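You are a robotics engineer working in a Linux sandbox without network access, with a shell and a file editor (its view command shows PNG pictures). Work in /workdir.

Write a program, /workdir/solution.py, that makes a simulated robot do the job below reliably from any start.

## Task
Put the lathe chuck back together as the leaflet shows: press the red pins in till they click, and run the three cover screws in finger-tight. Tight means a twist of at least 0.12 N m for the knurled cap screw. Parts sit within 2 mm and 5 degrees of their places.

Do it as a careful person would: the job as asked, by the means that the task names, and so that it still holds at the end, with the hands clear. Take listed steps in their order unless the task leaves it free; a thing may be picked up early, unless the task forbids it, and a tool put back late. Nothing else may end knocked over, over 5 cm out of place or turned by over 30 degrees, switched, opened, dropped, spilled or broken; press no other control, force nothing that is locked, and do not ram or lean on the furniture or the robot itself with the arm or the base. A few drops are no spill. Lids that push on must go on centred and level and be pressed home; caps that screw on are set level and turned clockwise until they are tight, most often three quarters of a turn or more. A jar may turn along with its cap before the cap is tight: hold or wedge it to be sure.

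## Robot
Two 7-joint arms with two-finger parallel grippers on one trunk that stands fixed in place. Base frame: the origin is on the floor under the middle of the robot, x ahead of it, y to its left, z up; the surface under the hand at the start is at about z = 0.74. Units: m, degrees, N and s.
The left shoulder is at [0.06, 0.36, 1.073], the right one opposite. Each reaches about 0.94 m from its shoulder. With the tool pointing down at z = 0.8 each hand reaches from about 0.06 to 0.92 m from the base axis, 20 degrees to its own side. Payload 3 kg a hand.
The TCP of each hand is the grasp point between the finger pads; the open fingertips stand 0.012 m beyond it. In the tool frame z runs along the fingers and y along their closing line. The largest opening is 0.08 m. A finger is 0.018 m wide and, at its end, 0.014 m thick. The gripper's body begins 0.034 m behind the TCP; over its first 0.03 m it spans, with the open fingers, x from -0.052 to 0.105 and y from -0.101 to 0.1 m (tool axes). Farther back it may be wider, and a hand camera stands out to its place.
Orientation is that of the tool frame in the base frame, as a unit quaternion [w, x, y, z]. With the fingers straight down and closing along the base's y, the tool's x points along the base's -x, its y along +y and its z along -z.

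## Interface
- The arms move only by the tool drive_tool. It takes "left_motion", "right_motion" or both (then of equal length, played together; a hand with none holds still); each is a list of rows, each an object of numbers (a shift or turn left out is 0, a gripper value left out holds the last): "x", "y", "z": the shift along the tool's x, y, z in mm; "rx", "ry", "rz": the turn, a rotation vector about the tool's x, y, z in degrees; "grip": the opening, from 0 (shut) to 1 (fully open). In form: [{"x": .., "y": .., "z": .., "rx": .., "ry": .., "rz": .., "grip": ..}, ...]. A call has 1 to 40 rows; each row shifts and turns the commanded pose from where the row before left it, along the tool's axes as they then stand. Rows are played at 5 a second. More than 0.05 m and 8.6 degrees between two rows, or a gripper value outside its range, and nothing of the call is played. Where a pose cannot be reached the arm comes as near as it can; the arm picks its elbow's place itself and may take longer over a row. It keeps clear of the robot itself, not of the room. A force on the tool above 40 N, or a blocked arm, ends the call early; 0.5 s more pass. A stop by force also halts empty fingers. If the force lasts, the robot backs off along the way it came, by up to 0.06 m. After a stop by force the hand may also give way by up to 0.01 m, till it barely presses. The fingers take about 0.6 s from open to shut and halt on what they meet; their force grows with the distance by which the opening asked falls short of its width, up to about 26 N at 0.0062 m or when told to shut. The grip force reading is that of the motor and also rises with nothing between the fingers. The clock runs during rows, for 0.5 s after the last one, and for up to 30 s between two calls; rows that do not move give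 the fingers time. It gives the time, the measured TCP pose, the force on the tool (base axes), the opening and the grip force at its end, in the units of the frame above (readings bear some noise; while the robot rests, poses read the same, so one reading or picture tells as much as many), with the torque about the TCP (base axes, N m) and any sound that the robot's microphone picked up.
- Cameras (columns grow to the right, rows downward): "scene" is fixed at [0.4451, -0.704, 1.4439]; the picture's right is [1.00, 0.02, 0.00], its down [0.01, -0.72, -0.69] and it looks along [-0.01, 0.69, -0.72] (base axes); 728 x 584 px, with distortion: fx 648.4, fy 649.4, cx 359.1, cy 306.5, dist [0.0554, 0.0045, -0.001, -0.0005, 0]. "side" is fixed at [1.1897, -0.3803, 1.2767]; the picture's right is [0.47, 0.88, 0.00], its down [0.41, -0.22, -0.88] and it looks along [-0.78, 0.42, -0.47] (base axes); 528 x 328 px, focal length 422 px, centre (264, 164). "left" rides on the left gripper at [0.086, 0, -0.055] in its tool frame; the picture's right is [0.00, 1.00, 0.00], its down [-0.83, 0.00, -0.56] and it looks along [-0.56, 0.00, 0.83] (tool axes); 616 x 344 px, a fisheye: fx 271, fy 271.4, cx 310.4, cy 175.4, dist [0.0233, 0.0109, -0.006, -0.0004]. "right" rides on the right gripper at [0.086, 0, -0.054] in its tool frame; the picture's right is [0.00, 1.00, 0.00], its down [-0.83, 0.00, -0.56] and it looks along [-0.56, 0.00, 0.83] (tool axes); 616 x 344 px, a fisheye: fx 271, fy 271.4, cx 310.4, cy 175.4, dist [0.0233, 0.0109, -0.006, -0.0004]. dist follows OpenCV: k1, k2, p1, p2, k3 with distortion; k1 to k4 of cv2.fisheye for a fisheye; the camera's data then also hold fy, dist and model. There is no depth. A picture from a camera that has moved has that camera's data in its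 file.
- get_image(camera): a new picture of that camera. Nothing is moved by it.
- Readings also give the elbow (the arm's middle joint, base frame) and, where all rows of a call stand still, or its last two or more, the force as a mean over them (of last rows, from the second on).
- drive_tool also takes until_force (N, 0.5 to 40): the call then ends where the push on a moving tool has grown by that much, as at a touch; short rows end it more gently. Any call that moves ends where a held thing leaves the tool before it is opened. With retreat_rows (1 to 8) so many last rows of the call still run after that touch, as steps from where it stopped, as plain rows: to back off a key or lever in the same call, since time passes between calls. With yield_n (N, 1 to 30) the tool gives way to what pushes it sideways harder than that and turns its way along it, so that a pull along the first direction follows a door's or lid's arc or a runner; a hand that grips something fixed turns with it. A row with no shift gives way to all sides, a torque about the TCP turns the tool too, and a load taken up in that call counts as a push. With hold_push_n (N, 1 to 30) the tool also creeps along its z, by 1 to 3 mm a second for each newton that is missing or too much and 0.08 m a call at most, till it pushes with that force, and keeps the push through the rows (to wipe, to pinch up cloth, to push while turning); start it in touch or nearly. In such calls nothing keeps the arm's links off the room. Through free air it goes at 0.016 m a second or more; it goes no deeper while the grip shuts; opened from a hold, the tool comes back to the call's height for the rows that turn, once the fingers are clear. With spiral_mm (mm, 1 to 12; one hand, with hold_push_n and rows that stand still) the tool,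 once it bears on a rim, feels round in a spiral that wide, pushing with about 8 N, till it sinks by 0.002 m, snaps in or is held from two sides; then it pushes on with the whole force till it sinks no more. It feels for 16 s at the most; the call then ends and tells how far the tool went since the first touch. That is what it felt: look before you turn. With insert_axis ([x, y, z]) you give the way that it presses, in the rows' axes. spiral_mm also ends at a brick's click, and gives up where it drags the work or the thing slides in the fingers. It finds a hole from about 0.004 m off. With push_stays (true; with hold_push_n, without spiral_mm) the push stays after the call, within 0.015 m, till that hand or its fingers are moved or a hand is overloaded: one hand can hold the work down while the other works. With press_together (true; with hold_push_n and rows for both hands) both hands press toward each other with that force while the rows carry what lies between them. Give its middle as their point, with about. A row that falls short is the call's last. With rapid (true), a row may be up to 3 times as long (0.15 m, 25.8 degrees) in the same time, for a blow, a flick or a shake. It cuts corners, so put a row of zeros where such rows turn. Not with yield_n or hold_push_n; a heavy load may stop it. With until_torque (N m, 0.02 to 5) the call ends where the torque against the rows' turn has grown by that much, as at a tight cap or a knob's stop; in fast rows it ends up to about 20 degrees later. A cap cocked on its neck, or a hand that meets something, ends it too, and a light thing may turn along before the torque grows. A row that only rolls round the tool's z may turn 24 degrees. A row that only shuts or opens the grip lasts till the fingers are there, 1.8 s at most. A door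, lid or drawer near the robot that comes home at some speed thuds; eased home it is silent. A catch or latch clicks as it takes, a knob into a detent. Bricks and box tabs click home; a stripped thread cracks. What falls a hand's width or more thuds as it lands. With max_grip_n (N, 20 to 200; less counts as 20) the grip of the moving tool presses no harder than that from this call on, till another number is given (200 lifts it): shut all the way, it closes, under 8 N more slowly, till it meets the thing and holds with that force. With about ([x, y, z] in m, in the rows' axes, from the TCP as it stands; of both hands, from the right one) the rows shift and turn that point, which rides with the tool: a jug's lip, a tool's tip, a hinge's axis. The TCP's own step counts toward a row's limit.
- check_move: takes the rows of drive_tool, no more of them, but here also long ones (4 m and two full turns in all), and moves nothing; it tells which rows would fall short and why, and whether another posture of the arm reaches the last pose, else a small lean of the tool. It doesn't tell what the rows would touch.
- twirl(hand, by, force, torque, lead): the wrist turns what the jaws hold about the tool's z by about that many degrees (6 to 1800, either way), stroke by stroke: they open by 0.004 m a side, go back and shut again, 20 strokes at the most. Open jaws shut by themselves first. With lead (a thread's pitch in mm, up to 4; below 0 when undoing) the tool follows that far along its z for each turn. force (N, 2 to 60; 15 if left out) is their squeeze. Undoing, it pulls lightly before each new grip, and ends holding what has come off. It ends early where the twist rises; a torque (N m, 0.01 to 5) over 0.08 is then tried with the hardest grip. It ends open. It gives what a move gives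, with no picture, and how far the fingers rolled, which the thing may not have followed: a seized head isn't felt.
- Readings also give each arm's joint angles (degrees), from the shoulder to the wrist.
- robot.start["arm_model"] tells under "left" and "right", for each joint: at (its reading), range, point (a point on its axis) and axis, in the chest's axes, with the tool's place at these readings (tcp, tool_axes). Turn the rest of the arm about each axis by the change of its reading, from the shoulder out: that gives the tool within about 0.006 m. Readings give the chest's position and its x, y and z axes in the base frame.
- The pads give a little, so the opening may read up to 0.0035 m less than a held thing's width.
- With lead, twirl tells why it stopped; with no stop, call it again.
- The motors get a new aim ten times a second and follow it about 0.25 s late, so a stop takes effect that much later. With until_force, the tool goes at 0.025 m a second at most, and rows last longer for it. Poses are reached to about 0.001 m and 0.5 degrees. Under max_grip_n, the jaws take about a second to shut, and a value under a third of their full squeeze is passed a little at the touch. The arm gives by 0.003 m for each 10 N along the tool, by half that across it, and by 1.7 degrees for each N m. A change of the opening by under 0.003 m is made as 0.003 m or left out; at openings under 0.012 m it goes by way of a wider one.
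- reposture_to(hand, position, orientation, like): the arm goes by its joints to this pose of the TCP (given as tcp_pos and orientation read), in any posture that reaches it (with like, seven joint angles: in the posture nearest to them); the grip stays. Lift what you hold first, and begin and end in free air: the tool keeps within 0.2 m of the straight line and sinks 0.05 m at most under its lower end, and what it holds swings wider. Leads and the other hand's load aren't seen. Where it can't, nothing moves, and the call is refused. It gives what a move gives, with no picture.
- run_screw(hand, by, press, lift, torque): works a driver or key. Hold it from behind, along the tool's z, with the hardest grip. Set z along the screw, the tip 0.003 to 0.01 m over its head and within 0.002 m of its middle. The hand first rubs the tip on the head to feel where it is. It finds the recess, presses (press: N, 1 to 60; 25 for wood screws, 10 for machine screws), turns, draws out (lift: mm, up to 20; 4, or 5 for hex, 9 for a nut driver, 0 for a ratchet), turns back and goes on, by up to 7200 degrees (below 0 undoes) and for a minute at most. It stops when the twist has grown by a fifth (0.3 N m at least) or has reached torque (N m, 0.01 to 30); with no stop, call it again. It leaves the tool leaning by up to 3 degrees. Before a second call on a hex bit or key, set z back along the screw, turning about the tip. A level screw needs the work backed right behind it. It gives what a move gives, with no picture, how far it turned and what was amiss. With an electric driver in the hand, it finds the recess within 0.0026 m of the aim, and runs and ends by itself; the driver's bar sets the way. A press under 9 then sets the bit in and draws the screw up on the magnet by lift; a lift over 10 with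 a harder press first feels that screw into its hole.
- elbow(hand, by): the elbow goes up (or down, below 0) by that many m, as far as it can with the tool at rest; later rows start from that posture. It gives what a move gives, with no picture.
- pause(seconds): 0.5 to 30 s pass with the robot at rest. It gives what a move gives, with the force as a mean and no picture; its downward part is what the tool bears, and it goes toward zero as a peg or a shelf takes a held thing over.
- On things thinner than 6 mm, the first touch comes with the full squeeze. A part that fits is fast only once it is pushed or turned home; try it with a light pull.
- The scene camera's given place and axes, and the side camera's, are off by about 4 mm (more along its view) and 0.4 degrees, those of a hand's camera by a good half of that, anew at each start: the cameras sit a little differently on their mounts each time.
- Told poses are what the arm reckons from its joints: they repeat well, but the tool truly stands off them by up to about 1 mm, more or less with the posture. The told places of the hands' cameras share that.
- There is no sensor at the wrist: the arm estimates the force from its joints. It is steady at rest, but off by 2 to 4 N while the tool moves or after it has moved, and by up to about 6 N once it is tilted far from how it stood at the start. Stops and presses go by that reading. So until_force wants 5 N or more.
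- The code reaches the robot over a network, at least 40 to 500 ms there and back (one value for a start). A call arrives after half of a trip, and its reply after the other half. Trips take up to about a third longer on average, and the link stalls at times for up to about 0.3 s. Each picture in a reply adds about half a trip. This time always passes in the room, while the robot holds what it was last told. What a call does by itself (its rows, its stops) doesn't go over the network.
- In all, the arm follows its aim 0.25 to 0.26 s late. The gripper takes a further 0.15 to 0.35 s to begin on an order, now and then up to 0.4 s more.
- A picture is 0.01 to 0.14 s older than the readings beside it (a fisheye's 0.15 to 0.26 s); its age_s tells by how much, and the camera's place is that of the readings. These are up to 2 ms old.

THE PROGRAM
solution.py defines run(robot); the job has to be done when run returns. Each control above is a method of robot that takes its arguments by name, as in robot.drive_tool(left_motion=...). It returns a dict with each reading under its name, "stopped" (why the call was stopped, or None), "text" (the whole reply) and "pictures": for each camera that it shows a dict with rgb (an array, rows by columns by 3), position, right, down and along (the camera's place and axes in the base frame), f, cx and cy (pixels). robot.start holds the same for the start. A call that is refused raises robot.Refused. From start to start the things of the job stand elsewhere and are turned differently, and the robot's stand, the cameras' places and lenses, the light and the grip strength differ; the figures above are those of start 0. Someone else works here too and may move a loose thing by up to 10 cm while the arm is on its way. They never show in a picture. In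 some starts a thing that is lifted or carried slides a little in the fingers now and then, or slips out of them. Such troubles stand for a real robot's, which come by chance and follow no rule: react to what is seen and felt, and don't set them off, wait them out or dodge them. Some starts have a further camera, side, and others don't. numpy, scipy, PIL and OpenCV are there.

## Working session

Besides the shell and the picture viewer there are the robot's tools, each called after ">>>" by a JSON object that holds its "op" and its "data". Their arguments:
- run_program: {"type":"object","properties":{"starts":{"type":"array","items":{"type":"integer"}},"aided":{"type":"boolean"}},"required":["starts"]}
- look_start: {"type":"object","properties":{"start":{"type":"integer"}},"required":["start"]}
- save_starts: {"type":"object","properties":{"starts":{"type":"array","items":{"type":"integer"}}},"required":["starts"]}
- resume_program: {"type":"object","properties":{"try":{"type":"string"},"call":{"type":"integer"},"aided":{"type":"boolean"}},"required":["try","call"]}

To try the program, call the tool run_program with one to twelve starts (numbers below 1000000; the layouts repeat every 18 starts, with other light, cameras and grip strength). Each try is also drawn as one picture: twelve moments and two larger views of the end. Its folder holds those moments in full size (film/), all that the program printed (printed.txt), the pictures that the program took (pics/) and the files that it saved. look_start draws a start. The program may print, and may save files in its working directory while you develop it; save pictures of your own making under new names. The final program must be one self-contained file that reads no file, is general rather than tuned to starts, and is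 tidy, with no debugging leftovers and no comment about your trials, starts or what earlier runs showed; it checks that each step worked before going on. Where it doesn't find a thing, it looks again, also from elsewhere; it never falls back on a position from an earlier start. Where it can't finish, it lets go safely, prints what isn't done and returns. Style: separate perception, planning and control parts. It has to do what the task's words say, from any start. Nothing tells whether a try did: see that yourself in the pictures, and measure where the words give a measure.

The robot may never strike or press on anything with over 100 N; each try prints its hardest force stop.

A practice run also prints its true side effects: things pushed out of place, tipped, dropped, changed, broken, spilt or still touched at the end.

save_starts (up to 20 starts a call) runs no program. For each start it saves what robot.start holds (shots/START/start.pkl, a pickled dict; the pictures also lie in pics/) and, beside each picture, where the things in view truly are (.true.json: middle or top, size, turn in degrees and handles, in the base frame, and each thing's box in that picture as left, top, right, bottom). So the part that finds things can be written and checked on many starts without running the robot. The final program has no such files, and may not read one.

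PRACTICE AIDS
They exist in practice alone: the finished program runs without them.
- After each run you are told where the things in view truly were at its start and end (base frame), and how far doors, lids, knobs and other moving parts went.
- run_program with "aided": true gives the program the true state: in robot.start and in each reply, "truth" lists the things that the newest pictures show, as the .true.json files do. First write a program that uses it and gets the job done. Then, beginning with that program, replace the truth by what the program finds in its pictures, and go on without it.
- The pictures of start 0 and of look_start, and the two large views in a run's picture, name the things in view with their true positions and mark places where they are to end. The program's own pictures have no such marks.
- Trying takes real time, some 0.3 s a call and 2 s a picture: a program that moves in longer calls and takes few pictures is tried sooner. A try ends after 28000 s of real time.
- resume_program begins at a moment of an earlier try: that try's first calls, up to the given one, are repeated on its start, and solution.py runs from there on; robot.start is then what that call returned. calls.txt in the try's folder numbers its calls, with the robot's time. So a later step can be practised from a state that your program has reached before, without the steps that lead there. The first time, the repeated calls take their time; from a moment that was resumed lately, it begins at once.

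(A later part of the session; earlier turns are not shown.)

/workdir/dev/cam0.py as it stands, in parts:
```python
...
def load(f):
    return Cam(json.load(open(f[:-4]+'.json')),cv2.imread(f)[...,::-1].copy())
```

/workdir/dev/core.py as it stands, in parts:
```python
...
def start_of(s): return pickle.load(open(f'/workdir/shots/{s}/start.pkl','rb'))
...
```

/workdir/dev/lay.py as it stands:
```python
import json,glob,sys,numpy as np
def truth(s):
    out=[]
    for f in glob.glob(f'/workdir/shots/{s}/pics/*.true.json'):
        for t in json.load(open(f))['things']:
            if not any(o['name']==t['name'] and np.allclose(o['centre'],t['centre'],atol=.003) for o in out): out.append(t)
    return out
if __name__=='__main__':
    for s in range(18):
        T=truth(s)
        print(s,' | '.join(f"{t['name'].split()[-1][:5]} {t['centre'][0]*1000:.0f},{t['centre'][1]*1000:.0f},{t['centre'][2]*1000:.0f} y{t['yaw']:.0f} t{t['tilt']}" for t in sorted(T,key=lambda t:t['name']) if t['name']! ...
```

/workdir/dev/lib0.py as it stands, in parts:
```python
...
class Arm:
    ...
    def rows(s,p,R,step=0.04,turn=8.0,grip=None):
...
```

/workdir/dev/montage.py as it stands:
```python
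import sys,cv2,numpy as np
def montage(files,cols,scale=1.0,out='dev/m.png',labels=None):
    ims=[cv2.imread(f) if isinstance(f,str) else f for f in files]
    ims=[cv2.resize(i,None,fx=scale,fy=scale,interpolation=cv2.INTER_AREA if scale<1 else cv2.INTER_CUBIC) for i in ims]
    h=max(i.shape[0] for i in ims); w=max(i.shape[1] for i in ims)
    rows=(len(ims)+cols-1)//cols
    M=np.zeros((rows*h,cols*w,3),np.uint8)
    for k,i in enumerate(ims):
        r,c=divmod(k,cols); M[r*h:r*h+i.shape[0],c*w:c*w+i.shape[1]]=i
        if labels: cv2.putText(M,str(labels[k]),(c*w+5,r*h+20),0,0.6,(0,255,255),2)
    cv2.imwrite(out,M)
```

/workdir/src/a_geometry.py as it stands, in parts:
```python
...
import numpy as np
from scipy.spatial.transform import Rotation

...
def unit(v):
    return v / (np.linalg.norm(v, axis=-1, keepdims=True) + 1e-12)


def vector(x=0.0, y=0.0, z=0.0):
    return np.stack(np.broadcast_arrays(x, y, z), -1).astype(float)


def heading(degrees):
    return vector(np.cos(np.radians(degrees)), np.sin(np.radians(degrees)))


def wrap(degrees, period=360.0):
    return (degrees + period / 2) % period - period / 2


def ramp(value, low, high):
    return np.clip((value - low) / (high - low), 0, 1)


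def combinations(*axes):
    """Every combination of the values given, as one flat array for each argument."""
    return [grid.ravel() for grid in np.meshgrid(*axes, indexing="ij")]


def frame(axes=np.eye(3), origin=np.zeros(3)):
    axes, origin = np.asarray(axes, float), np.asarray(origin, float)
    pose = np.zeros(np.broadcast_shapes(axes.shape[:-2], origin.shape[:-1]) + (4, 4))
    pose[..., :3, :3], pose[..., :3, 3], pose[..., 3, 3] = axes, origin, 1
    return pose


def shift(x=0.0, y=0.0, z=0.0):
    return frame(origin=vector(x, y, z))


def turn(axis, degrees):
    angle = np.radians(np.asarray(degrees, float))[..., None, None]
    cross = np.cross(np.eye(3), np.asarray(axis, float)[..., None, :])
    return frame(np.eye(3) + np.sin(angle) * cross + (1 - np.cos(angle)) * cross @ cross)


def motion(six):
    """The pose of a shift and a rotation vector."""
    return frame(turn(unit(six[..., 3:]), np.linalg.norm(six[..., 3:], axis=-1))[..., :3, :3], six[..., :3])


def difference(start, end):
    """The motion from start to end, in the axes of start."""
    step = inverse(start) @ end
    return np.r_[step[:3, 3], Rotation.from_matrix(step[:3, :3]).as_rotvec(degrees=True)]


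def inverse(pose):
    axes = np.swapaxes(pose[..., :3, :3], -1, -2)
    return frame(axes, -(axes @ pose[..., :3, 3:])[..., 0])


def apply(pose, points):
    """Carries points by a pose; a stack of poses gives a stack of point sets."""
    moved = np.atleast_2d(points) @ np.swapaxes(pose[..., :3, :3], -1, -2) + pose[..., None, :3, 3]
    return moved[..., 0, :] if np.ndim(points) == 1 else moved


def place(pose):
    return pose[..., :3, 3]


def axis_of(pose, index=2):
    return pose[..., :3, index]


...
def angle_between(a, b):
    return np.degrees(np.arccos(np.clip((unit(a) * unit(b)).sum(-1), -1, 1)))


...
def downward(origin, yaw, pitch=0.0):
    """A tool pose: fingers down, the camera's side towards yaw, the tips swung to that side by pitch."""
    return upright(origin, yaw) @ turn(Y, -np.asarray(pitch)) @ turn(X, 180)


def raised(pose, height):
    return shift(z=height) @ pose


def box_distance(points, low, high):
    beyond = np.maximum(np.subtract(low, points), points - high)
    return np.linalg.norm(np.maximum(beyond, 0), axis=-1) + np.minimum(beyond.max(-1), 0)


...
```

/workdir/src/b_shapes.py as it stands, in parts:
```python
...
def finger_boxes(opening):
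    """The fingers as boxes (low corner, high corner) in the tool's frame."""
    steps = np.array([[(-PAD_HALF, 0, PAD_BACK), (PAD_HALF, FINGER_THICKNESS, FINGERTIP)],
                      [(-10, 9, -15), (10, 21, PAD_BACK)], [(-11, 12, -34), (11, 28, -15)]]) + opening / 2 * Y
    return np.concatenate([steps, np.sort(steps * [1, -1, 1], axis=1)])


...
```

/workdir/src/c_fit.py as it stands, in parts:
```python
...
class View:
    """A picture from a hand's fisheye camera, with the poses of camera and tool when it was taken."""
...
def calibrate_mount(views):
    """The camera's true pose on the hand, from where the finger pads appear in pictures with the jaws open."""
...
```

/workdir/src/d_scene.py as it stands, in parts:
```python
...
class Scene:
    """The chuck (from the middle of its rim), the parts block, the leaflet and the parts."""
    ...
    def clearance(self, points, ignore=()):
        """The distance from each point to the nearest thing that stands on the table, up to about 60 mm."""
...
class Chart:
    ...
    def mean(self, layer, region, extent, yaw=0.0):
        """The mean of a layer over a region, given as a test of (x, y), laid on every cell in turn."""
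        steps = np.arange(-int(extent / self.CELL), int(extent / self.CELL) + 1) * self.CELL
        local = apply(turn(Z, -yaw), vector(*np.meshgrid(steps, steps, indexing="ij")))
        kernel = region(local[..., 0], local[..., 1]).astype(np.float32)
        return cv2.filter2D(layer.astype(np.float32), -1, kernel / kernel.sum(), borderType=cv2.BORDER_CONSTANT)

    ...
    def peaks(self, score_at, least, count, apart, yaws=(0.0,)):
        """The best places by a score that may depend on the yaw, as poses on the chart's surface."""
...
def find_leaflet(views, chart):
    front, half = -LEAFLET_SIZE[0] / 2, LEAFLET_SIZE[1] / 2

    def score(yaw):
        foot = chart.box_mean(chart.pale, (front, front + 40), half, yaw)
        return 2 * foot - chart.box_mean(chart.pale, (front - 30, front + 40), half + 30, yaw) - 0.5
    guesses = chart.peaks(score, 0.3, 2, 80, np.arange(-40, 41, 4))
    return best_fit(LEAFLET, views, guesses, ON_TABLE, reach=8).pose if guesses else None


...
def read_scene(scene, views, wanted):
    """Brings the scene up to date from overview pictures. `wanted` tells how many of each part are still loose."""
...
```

```bash
cd /workdir && python - <<'E'
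s=open('src/a_geometry.py').read()
s=s.replace("from scipy.spatial.transform","from scipy.spatial import cKDTree\nfrom scipy.spatial.transform")
open('src/a_geometry.py','w').write(s)
s=open('src/d_scene.py').read()
s=s.replace('''    guesses = chart.peaks(score, 0.3, 2, 80, np.arange(-40, 41, 4))
''','''    guesses = [peak @ shift(y=along) for peak in chart.peaks(score, 0.25, 2, 80, np.arange(-40, 41, 4))
               for along in range(-60, 61, 20)]
''')
open('src/d_scene.py','w').write(s)
E
cat > src/f_planning.py <<'E'
# ======================================================================================================
# Planning: where the hands can be, and how they get there
# ======================================================================================================

class Setback(Exception):
    """A step did not work out; the job looks afresh and tries it again."""


class Kinematics:
    """An arm's joints, from the model that the robot gives at the start."""
    EASY_POSTURE = np.array([15.0, 15, 10, 130, 0, 45, 0])
    STIFFNESS = np.array([0.3, 0.06, 0.3, 0.06, 0.15, 0.06, 0])
    MARGINS = np.array([10, 8, 10, 18, 10, 8, 14])

    def __init__(self, start, side):
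        model = start["arm_model"][side]
        chest = frame(np.transpose(start["chest axes"]), 1000 * np.array(start["chest position"]))
        self.rest, self.limits = np.array(model["at"]), np.array(model["range"], float)
        self.pivots = apply(chest, 1000 * np.array(model["point"]))
        self.axes = unit(np.array(model["axis"]) @ chest[:3, :3].T)
        self.tool = chest @ frame(np.transpose(model["tool_axes"]), 1000 * np.array(model["tcp"]))

    def forward(self, joints):
        """The tool poses, and the joints' pivots and axes, for a stack of postures."""
        carried, pivots, axes = frame() * np.ones((len(joints), 1, 1)), [], []
        for pivot, axis, angle in zip(self.pivots, self.axes, (joints - self.rest).T):
            pivots.append(apply(carried, pivot))
            axes.append(carried[:, :3, :3] @ axis)
            carried = carried @ frame(origin=pivot) @ turn(axis, angle) @ frame(origin=-pivot)
        return carried @ self.tool, np.stack(pivots, 1), np.stack(axes, 1)

    def solve(self, goals):
        """An easy posture for each goal, and whether it gets there well within the joints' ranges."""
        joints = np.tile(self.EASY_POSTURE, (len(goals), 1))
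        low, high, middle = self.limits[:, 0] + self.MARGINS, self.limits[:, 1] - self.MARGINS, self.limits[6].mean()
        joints[:, 6] = self.twist_to(goals, joints)
        for step in range(32):
            tools, pivots, axes = self.forward(joints)
            twist = Rotation.from_matrix(goals[:, :3, :3] @ np.swapaxes(tools[:, :3, :3], 1, 2)).as_rotvec()
            error = np.hstack([place(goals) - place(tools), 300 * twist])
            jacobian = np.radians(np.dstack([np.cross(axes, place(tools)[:, None] - pivots), 300 * axes]))
            gain = jacobian @ np.linalg.inv(np.swapaxes(jacobian, 1, 2) @ jacobian + 0.03 * np.eye(6))
            ease = (self.EASY_POSTURE - joints) * self.STIFFNESS * (step < 24)
            change = ease + (gain @ (error - (ease[:, None] @ jacobian)[:, 0])[..., None])[..., 0]
            joints += change * np.minimum(1, 20 / (np.abs(change).max(1, keepdims=True) + 1e-9))
            joints[:, :6] = np.clip(joints[:, :6], low[:6], high[:6])
            joints[:, 6] = middle + wrap(joints[:, 6] - middle)
        return joints, (np.linalg.norm(error, axis=1) < 1.5) & (joints[:, 6] > low[6]) & (joints[:, 6] < high[6])

    def twist_to(self, goals, joints):
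        tools, _, axes = self.forward(joints)
        step = inverse(tools) @ goals
        roll = np.degrees(np.arctan2(step[:, 1, 0] - step[:, 0, 1], step[:, 0, 0] + step[:, 1, 1]))
        return joints[:, 6] + roll * np.sign((axes[:, 6] * axis_of(tools)).sum(1))

    def strain(self, joints):
        return np.abs((joints - self.EASY_POSTURE) * self.STIFFNESS).sum(-1) / 10

    def link_balls(self, joints):
        """The centres of balls of LINK_RADIUS that hold the forearm and wrist."""
        tools, pivots, _ = self.forward(joints)
        forearm = pivots[:, 4:5] + np.linspace(0, 1, 6)[:, None] * (pivots[:, 3:4] - pivots[:, 4:5])
        return np.concatenate([forearm, apply(tools, vector(z=np.array([-170, -230])))], 1)


LINK_RADIUS = 68.0
HAND_BOXES = [((-22, -102, -60), (22, 102, -34)), ((-33, -102, -100), (33, 102, -60)),
              ((-52, -20, -80), (-30, 20, -42)), ((70, -15, -75), (105, 15, -38)), ((22, -20, -95), (90, 20, -50))]


def box_points(low, high, spacing):
    points = vector(*combinations(*(np.linspace(a, b, 1 + int(np.ceil((b - a) / spacing))) for a, b in zip(low, high))))
    return points[box_distance(points, low, high) > -0.1]


def hand_balls(opening, load=None):
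    """Points on the hand, and on the part (shape, pose in the hand) it carries, with the room each is to keep."""
    fingers = np.vstack([box_points(low, high, 6 if high[2] > 0 else 11) for low, high in finger_boxes(opening)])
    angle, back = combinations(np.arange(0, 360, 20), (-100, -140))
    rest = [box_points(low, high, 22) for low, high in HAND_BOXES] + [82 * heading(angle) + vector(z=back)]
    points = np.vstack([fingers] + rest)
    room = np.where(points[:, 2] < -33, 6.0, np.where(points[:, 2] < PAD_BACK, 2.0, 0.8))
    if load:
        carried = apply(load[1], np.vstack([rim.point[::4] for rim in load[0].rims + load[0].extra]))
        points, room = np.vstack([points, carried]), np.r_[room, np.zeros(len(carried))]
    return points, room


class Planner:
    CRUISE_HEIGHTS = (0, 880, 930, 1000, 1070)

    def __init__(self, scene):
        self.scene = scene

    def room(self, tools, opening, ignore=(), load=None):
        """For each tool pose, the room to spare towards the things on the table, and towards the table."""
        points, keep = hand_balls(opening, load)
        placed = apply(tools, points)
        return (self.scene.clearance(placed, ignore) - keep).min(-1), (placed[..., 2] - TABLE - keep).min(-1)

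    def link_room(self, arm, joints):
        centres = arm.kinematics.link_balls(joints)
        return np.minimum(self.scene.clearance(centres), centres[..., 2] - TABLE).min(-1) - LINK_RADIUS

    def costs(self, arm, tools, opening, ignore=(), load=None, wish=8.0):
        """What each tool pose costs in tightness and strain (infinite where it cannot be taken), and its posture."""
        cost, joints = np.full(len(tools), np.inf), np.zeros((len(tools), 7))
        room, above = np.hstack([self.room(tools[i:i + 200], opening, ignore, load)
                                 for i in range(0, len(tools), 200)])
        free = (room > 0) & (above > -0.1) & (place(tools)[:, 1] * arm.sign > -270)
        if free.any():
            joints[free], reached = arm.kinematics.solve(tools[free])
            cost[free] = np.where(reached & (self.link_room(arm, joints[free]) > 0),
                                  arm.kinematics.strain(joints[free]) + 4 * ramp(room[free], wish, 0) ** 2, np.inf)
        return cost, joints

    def route(self, arm, goal):
        """Stops (pose, posture) that lead to the goal: straight up and down at the ends, by the joints between."""
        start = arm.tool
        for detour in (False, True):
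            for height in self.CRUISE_HEIGHTS:
                ends = [raised(pose, max(0, height - pose[2, 3])) for pose in (start, goal)]
                between = [downward(vector(380, (start[1, 3] + goal[1, 3]) / 2 + 60 * arm.sign, max(height, 900)),
                                    180)] if detour else []
                stops = np.array(ends[:1] + between + ends[1:])
                joints, reached = arm.kinematics.solve(stops)
                lifted = ends[0][2, 3] > start[2, 3] + 1
                if not lifted:
                    joints[0], reached[0] = arm.joints, True
                if reached.all() and all(self.leg_is_clear(arm, a, b) for a, b in zip(joints, joints[1:])):
                    return [(ends[0], None)] * bool(lifted) + list(zip(stops[1:], joints[1:])) + [(goal, None)]
        raise Setback("there is no clear way for the %s hand" % arm.side)

    def leg_is_clear(self, arm, start, end):
        joints = start + np.linspace(0, 1, 6 + int(np.abs(end - start).max() / 7))[:, None] * (end - start)
        tools = arm.kinematics.forward(joints)[0]
        room, above = self.room(tools, arm.opening, load=arm.load)
        other, hand = arm.other, apply(tools, hand_balls(arm.opening)[0][::3])
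        to_hand = cKDTree(apply(other.tool, hand_balls(other.opening)[0])).query(hand)[0].min()
        to_links = cKDTree(other.kinematics.link_balls(other.joints[None])[0]).query(hand)[0].min() - LINK_RADIUS
        return min(room.min(), above.min() - 8, self.link_room(arm, joints).min(), to_hand - 10, to_links) > 8

    def viewpoint(self, arm, target, earlier=(), ignore=(), distances=(150, 190, 240)):
        """A tool pose from which the camera has a clear, close view of the target, unlike the earlier views."""
        yaw, pitch, distance = combinations(np.arange(0, 360, 30), (-22, 0, 18), distances)
        tools = downward(np.zeros(3), yaw, pitch)
        cameras = tools @ arm.mount
        eyes = target - distance[:, None] * axis_of(cameras)
        tools = frame(origin=eyes - place(cameras)) @ tools
        cost, joints = self.costs(arm, raised(tools, -18), FULL_OPENING, wish=15)
        sight = target + np.linspace(0.06, 0.7, 22)[:, None] * (eyes - target)[:, None]
        cost += 6 * ramp(self.scene.clearance(sight, ignore).min(1), 6, 0)
        cost += distance / 40 + np.abs(pitch) / 25 + np.abs(joints - arm.joints).max(1) / 120
        for view in earlier:
            cost += 6 * ramp(angle_between(eyes - target, place(view.pose) - target), 45, 15)
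        if not np.isfinite(cost.min()):
            raise Setback("the %s hand finds no place to look from" % arm.side)
        return tools[cost.argmin()]


E
cat > src/h_control.py <<'E'
# ======================================================================================================
# Control: one arm's moves, grip and camera
# ======================================================================================================

class Link:
    """The robot, and its latest readings."""

    def __init__(self, robot):
        self.robot, self.reply = robot, robot.start

    def call(self, tool, **arguments):
        try:
            self.reply = getattr(self.robot, tool)(**arguments)
        except self.robot.Refused as refusal:
            raise Setback("the robot refused a move: %s" % refusal) from refusal
        return self.reply


class Arm:
    def __init__(self, link, planner, side):
        self.link, self.planner, self.side, self.sign = link, planner, side, 1 if side == "left" else -1
        self.kinematics = Kinematics(link.robot.start, side)
        self.mount = CAMERA_MOUNT
        self.other = None
        self.load = None  # (shape, pose in the tool's frame) of what it holds
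        self.chuck = None  # the chuck's pose by this arm's own reckoning
        self.parked = False

    def reading(self, name):
        return np.array(self.link.reply["%s_%s" % (self.side, name)], float)

    @property
    def tool(self):
        w, x, y, z = self.reading("orientation")
        return frame(Rotation.from_quat([x, y, z, w]).as_matrix(), 1000 * self.reading("tcp_pos"))

    @property
    def joints(self):
        return self.reading("joint angles")

    @property
    def opening(self):
        return 1000 * float(self.reading("width"))

    def look(self):
        picture = self.link.robot.get_image(camera=self.side)["pictures"][self.side]
        return View(picture, self.tool, self.mount, self.opening)

    def drive(self, rows, **options):
        """Plays rows, and tells why they were stopped, if they were."""
        self.parked = False
        stopped = self.link.call("drive_tool", **{self.side + "_motion": rows}, **options)["stopped"]
        self.check_load()
        return stopped

    def check_load(self):
        if self.load and self.opening < 2.5:
            shape, self.load = self.load[0], None
            raise Setback("the %s slipped out of the fingers" % shape.name)

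    def grip(self, opening):
        self.drive([{"grip": float(np.clip(opening / FULL_OPENING, 0, 1))}])
        return self.opening

    def release(self, opening):
        self.load = None
        self.grip(opening)

    def rows_to(self, goal, step):
        change = difference(self.tool, goal)
        count = int(np.clip(np.ceil(max(np.linalg.norm(change[:3]) / step, np.linalg.norm(change[3:]) / 8)), 1, 39))
        turned = motion(np.r_[0, 0, 0, change[3:]] * np.arange(count)[:, None] / count)
        return [dict(zip(("x", "y", "z", "rx", "ry", "rz"), map(float, np.r_[change[:3] @ axes, change[3:]] / count)))
                for axes in turned[:, :3, :3]]

    def move(self, goal, step=25.0):
        """A straight move through free air."""
        stopped = self.drive(self.rows_to(goal, step) + [{}])
        if stopped:
            raise Setback("a move of the %s hand was stopped: %s" % (self.side, stopped))

    def settle(self, goal, within=0.35):
        """Moves to the goal and works off what error is left."""
        self.move(goal, 15)
        for _ in range(3):
            error = difference(self.tool, goal)
            if np.linalg.norm(error[:3]) < within and np.linalg.norm(error[3:]) < 0.4:
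                break
            self.move(self.tool @ motion(0.75 * error))

    def feel(self, goal, force, step=3.0):
        """Moves towards the goal until it meets this force; tells how far short of the goal it ended."""
        way = unit(place(goal) - place(self.tool))
        self.drive(self.rows_to(goal, step) + [{}], until_force=force)
        return float((place(goal) - place(self.tool)) @ way)

    def search(self, way, force, width):
        """Presses along a direction of the base frame and feels round in a spiral for the hole."""
        self.drive([{}] * 4, hold_push_n=force, spiral_mm=width, insert_axis=[float(v) for v in way @ self.tool[:3, :3]])

    def lift(self, height, step=15.0):
        self.move(raised(self.tool, height), step)

    def travel(self, goal):
        for pose, joints in self.planner.route(self, goal):
            if joints is not None:
                x, y, z, w = Rotation.from_matrix(pose[:3, :3]).as_quat()
                self.parked = False
                stopped = self.link.call("reposture_to", hand=self.side, position=list(map(float, place(pose) / 1000)),
                                         orientation=list(map(float, (w, x, y, z))),
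                                         like=list(map(float, joints)))["stopped"]
                self.check_load()
                if stopped:
                    raise Setback("a move of the %s hand was stopped: %s" % (self.side, stopped))
            elif np.abs(difference(self.tool, pose)).max() > 3:
                self.move(pose)

    def park(self):
        if not self.parked:
            self.travel(downward(vector(400, 470 * self.sign, 1050), 180))
            self.parked = True

    def take_turn(self):
        self.other.park()


E
cat > dev/tail.py <<'E'


# ---- development hooks (not in the final program) ----
import pickle as _pk, time as _time, traceback as _tb
_REC={'views':[],'fits':[]}; _LOG=[]; _DEPTH=[0]; _LINK=[None]
np.set_printoptions(precision=2,suppress=True,linewidth=200)
def log(*a):
    t=_LINK[0].reply.get('time',0) if _LINK[0] else 0
    _LOG.append('%6.1f '%t+' '.join(str(round(float(x),2)) if isinstance(x,(float,np.floating)) else str(x) for x in a))
def _flush():
    open('log.txt','w').write('\n'.join(_LOG)+'\n'); _pk.dump(_REC,open('rec.pkl','wb'))
_N=[0]
_call=Link.call
def _lcall(self,tool,**kw):
    _LINK[0]=self; _N[0]+=1
    try: r=_call(self,tool,**kw)
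    except Setback as e: log('#%d'%_N[0],'REFUSED',tool,kw if tool!='drive_tool' else '',e); raise
    side=kw.get('hand') or ('left' if 'left_motion' in kw else 'right'); rows=kw.get(side+'_motion',[])
    opt={k:v for k,v in kw.items() if k not in ('left_motion','right_motion','hand','position','orientation','like','insert_axis')}
    extra=[l[:160] for l in r['text'].split('\n') if l and not l.startswith(('left_','right_','time','chest','left joints','right joints'))]
    log(' #%d'%_N[0],side[0],'J' if tool!='drive_tool' else 'g' if 'grip' in rows[0] else 'm%d'%len(rows),np.round(1000*np.array(r[side+'_tcp_pos']),1),'F',np.round(r[side+'_force'],1),'w',1000*r[side+'_width'],np.round(r[side+'_joint angles']).astype(int) if tool!='drive_tool' else 'j7 %d'%r[side+'_joint angles'][6],opt or '',' | '.join(extra))
    return r
Link.call=_lcall
_View=View.__init__
def _vinit(self,picture,tool,mount,opening):
    _View(self,picture,tool,mount,opening); _N[0]+=1; self.id=len(_REC['views'])
    _REC['views'].append(dict(call=_N[0],tool=tool,opening=opening,told=np.array([picture[k] for k in ('right','down','along','position')])))
View.__init__=_vinit
def _wrapfit(fn):
    def f(shape,views,guess,spread,*a,**k):
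        _DEPTH[0]+=1
        try: r=fn(shape,views,guess,spread,*a,**k)
        finally: _DEPTH[0]-=1
        if _DEPTH[0]==0:
            g=np.array(guess); one=g if g.ndim==2 else None
            _REC['fits'].append(dict(fn=fn.__name__,shape=shape.name,views=[(v.id,v.tool,v.mount,v.opening) for v in views],guess=g,spread=spread,a=a,k=k,pose=r.pose,score=r.score))
            log('FIT%d'%(len(_REC['fits'])-1),shape.name,'pics',[_REC['views'][v.id]['call'] for v in views],'at',place(r.pose),'axis',axis_of(r.pose),'score',r.score,'moved' if one is not None else '',difference(one,r.pose) if one is not None else '')
        return r
    return f
fit_shape=_wrapfit(fit_shape); best_fit=_wrapfit(best_fit)
_sb=Setback.__init__
def _sbinit(self,*a): _sb(self,*a); log('SETBACK',*a)
Setback.__init__=_sbinit
_run=run
def run(robot):
    t=_time.process_time()
    try: _run(robot)
    except Exception: log(_tb.format_exc()); print(_tb.format_exc()[-900:])
    finally:
        _flush(); print('cpu %.0f'%(_time.process_time()-t),'calls',_N[0],'pics',len(_REC['views'])); print('\n'.join(l[:150] for l in _LOG if 'SETBACK' in l or 'NOTE' in l)[-900:])
E
cat > dev/build.py <<'E'
import sys,glob
mode=sys.argv[1] if len(sys.argv)>1 else 'debug'
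src=''.join(open(f).read() for f in sorted(glob.glob('/workdir/src/*.py'))).rstrip()+'\n'
if mode not in ('debug','final'): src+='\n\n'+open(f'/workdir/dev/{mode}.py').read()
if mode!='final': src+=open('/workdir/dev/tail.py').read()
compile(src,'solution.py','exec'); open('/workdir/solution.py','w').write(src); print(mode,src.count('\n'),'lines')
E
cat > dev/x1.py <<'E'
def run(robot):
    link=Link(robot); scene=Scene(); planner=Planner(scene)
    arms=[Arm(link,planner,s) for s in ('left','right')]; arms[0].other,arms[1].other=arms[1],arms[0]
    views=[]
    for arm in arms:
        arm.take_turn(); own=[]
        for x,y in ((420,200),(660,330)):
            t=downward(np.zeros(3),180,20); t=frame(origin=vector(x,y*arm.sign,1130)-place(t@arm.mount))@t
            arm.travel(t); own.append(arm.look())
        arm.mount=calibrate_mount(own).pose; log('mount',place(arm.mount))
        for v in own: v.mount=arm.mount
        views+=own
    read_scene(scene,views,{GEAR:1,RING:1,COVER:1,PINION:3,PIN:3,SCREW:3})
    for arm in arms[::-1]:
        arm.take_turn(); c=place(scene.chuck)
        for yaw,z in ((180,75),(180,130),(90,75),(270,75),(0 if arm.sign>0 else 330,75),(30 if arm.sign>0 else 0,75)):
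            t=downward(c+z*Z,yaw)
            if not np.isfinite(planner.costs(arm,t[None],80)[0][0]): continue
            arm.travel(t); arm.move(t); v=arm.look(); fit_shape(CHUCK,[v],scene.chuck,(3,3,3,.01,.01,2))
        t=downward(c+60*heading(150*arm.sign)+40*Z,180); arm.travel(t); arm.grip(0); arm.settle(t); arm.look()
        for f in (5,12):
            arm.feel(raised(t,-35),f,1.5); log('TOUCH',place(arm.tool),arm.reading('force'))
        arm.lift(30); arm.grip(80)
    arm.park()
E
python dev/build.py x1 && python - <<'E'
import sys; sys.path.insert(0,'/workdir/dev')
from core import *
k=Kinematics(start_of(0),'left')
G=downward(vector(520,100,880),np.arange(0,360,30)); t=time.time(); j,ok=k.solve(G); print(np.c_[j,ok],time.time()-t)
k=Kinematics(start_of(0),'right')
G=downward(vector(np.arange(300,950,50),-320,755),180); j,ok=k.solve(G); print(np.c_[place(G)[:,0],j,ok], len(hand_balls(20)[0]))
print(np.array([[start_of(s)[h+'_tcp_pos'] for h in ('left','right')] for s in range(500000,500040)]).reshape(40,6).min(0),np.array([[start_of(s)[h+'_tcp_pos'] for h in ('left','right')] for s in range(500000,500040)]).reshape(40,6).max(0))
E
```

```text
x1 1113 lines
[[  17.62   14.49   11.57  131.75   -5.13   34.14 -146.94    1.  ]
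 [  17.62   14.49   11.57  131.75   -5.13   34.14 -116.94    1.  ]
 [  17.62   14.49   11.57  131.75   -5.13   34.14  -86.94    1.  ]
 [  17.62   14.49   11.57  131.75   -5.12   34.14  -56.94    1.  ]
 [  17.62   14.49   11.57  131.76   -5.12   34.14  -26.94    1.  ]
 [  17.62   14.48   11.57  131.76   -5.12   34.14    3.06    1.  ]
 [  17.62   14.48   11.57  131.76   -5.12   34.14   33.06    1.  ]
 [  17.62   14.48   11.57  131.76   -5.12   34.14   63.06    1.  ]
 [  17.62   14.48   11.57  131.76   -5.12   34.14   93.06    1.  ]
 [  17.62   14.48   11.57  131.76   -5.12   34.14  123.06    0.  ]
 [  17.62   14.49   11.57  131.76   -5.13   34.14 -206.94    0.  ]
 [  17.62   14.49   11.57  131.75   -5.13   34.14 -176.94    1.  ]] 0.02602982521057129
[[300.    18.22 -91.     5.89 156.     7.28  76.58  11.79   0.  ]
 [350.     7.82   6.02  -0.11 156.    -0.56  -1.35   8.29   0.  ]
 [400.     7.38  17.13   0.03 156.     2.69  -0.22   4.74   0.  ]
 [450.     6.85  21.13  -0.49 154.23   2.15   4.65   4.28   1.  ]
 [500.     6.22  24.6   -0.69 145.49   1.65   9.92   3.99   1.  ]
 [550.     5.64  28.59  -0.75 136.24   1.36  15.17   3.69   1.  ]
 [600.     5.11  33.11  -0.73 126.37   1.13  20.53   3.45   1.  ]
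 [650.     4.57  38.2   -0.63 115.67   0.88  26.14   3.3    1.  ]
 [700.     4.    44.02  -0.43 103.78   0.56  32.2    3.24   1.  ]
 [750.     3.39  50.92  -0.08  90.04   0.09  39.04   3.28   1.  ]
 [800.     2.68  59.77   0.57  72.8   -0.67  47.44   3.44   1.  ]
 [850.     1.89  75.29   2.24  43.38  -2.48  61.37   3.67   1.  ]
 [900.     2.47  85.45   0.86  24.    -0.92  69.57   2.91   0.  ]] 538
[ 0.41 -0.01  1.    0.42 -0.46  1.01] [ 0.64  0.36  1.11  0.66 -0.07  1.11]
```

```bash
cd /workdir && ls -la src dev && wc -l src/*.py
```

```text
dev:
total 2872
drwxr-xr-x 2 agent agent    4096 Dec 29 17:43 .
drwxr-xr-x 8 agent agent    4096 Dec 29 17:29 ..
-rw-r--r-- 1 agent agent     224 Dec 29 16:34 ba1.npy
-rw-r--r-- 1 agent agent    1799 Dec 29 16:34 ba1.py
-rw-r--r-- 1 agent agent     415 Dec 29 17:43 build.py
-rw-r--r-- 1 agent agent    1867 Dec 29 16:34 cam0.py
-rw-r--r-- 1 agent agent    2043 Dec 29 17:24 col1.py
-rw-r--r-- 1 agent agent    3222 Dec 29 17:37 core.py
-rw-r--r-- 1 agent agent     654 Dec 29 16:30 e1.py
-rw-r--r-- 1 agent agent     447 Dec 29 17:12 e10.py
-rw-r--r-- 1 agent agent     994 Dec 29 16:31 e2.py
-rw-r--r-- 1 agent agent    1306 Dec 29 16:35 e3.py
-rw-r--r-- 1 agent agent    2683 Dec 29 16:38 e4.py
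-rw-r--r-- 1 agent agent    1731 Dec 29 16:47 e5.py
-rw-r--r-- 1 agent agent    2524 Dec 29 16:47 e6.py
-rw-r--r-- 1 agent agent     678 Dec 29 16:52 e7.py
-rw-r--r-- 1 agent agent    1048 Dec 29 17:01 e8.py
-rw-r--r-- 1 agent agent     769 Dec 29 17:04 e9.py
-rw-r--r-- 1 agent agent     608 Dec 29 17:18 lay.py
-rw-r--r-- 1 agent agent    2621 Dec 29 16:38 lib0.py
-rw-r--r-- 1 agent agent    9226 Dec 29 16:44 lib1.py
-rw-r--r-- 1 agent agent  250712 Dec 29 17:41 m1.png
-rw-r--r-- 1 agent agent 2554452 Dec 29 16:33 m2.png
-rw-r--r-- 1 agent agent    1498 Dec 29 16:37 me1.py
-rw-r--r-- 1 agent agent    1643 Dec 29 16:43 me2.py
-rw-r--r-- 1 agent agent     630 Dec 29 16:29 montage.py
-rw-r--r-- 1 agent agent     619 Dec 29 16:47 show.py
-rw-r--r-- 1 agent agent     926 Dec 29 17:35 t1.py
-rw-r--r-- 1 agent agent    1721 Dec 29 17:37 t2.py
-rw-r--r-- 1 agent agent    1475 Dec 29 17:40 t3.py
-rw-r--r-- 1 agent agent    3020 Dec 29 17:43 tail.py
-rw-r--r-- 1 agent agent    1340 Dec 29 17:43 x1.py

src:
total 72
drwxr-xr-x 2 agent agent  4096 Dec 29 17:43 .
drwxr-xr-x 8 agent agent  4096 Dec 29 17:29 ..
-rw-r--r-- 1 agent agent  4202 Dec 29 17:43 a_geometry.py
-rw-r--r-- 1 agent agent 11787 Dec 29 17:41 b_shapes.py
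-rw-r--r-- 1 agent agent  7303 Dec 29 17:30 c_fit.py
-rw-r--r-- 1 agent agent 14437 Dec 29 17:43 d_scene.py
-rw-r--r-- 1 agent agent  9487 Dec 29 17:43 f_planning.py
-rw-r--r-- 1 agent agent  5234 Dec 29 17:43 h_control.py
  132 src/a_geometry.py
  210 src/b_shapes.py
  141 src/c_fit.py
  270 src/d_scene.py
  160 src/f_planning.py
  126 src/h_control.py
 1039 total
```

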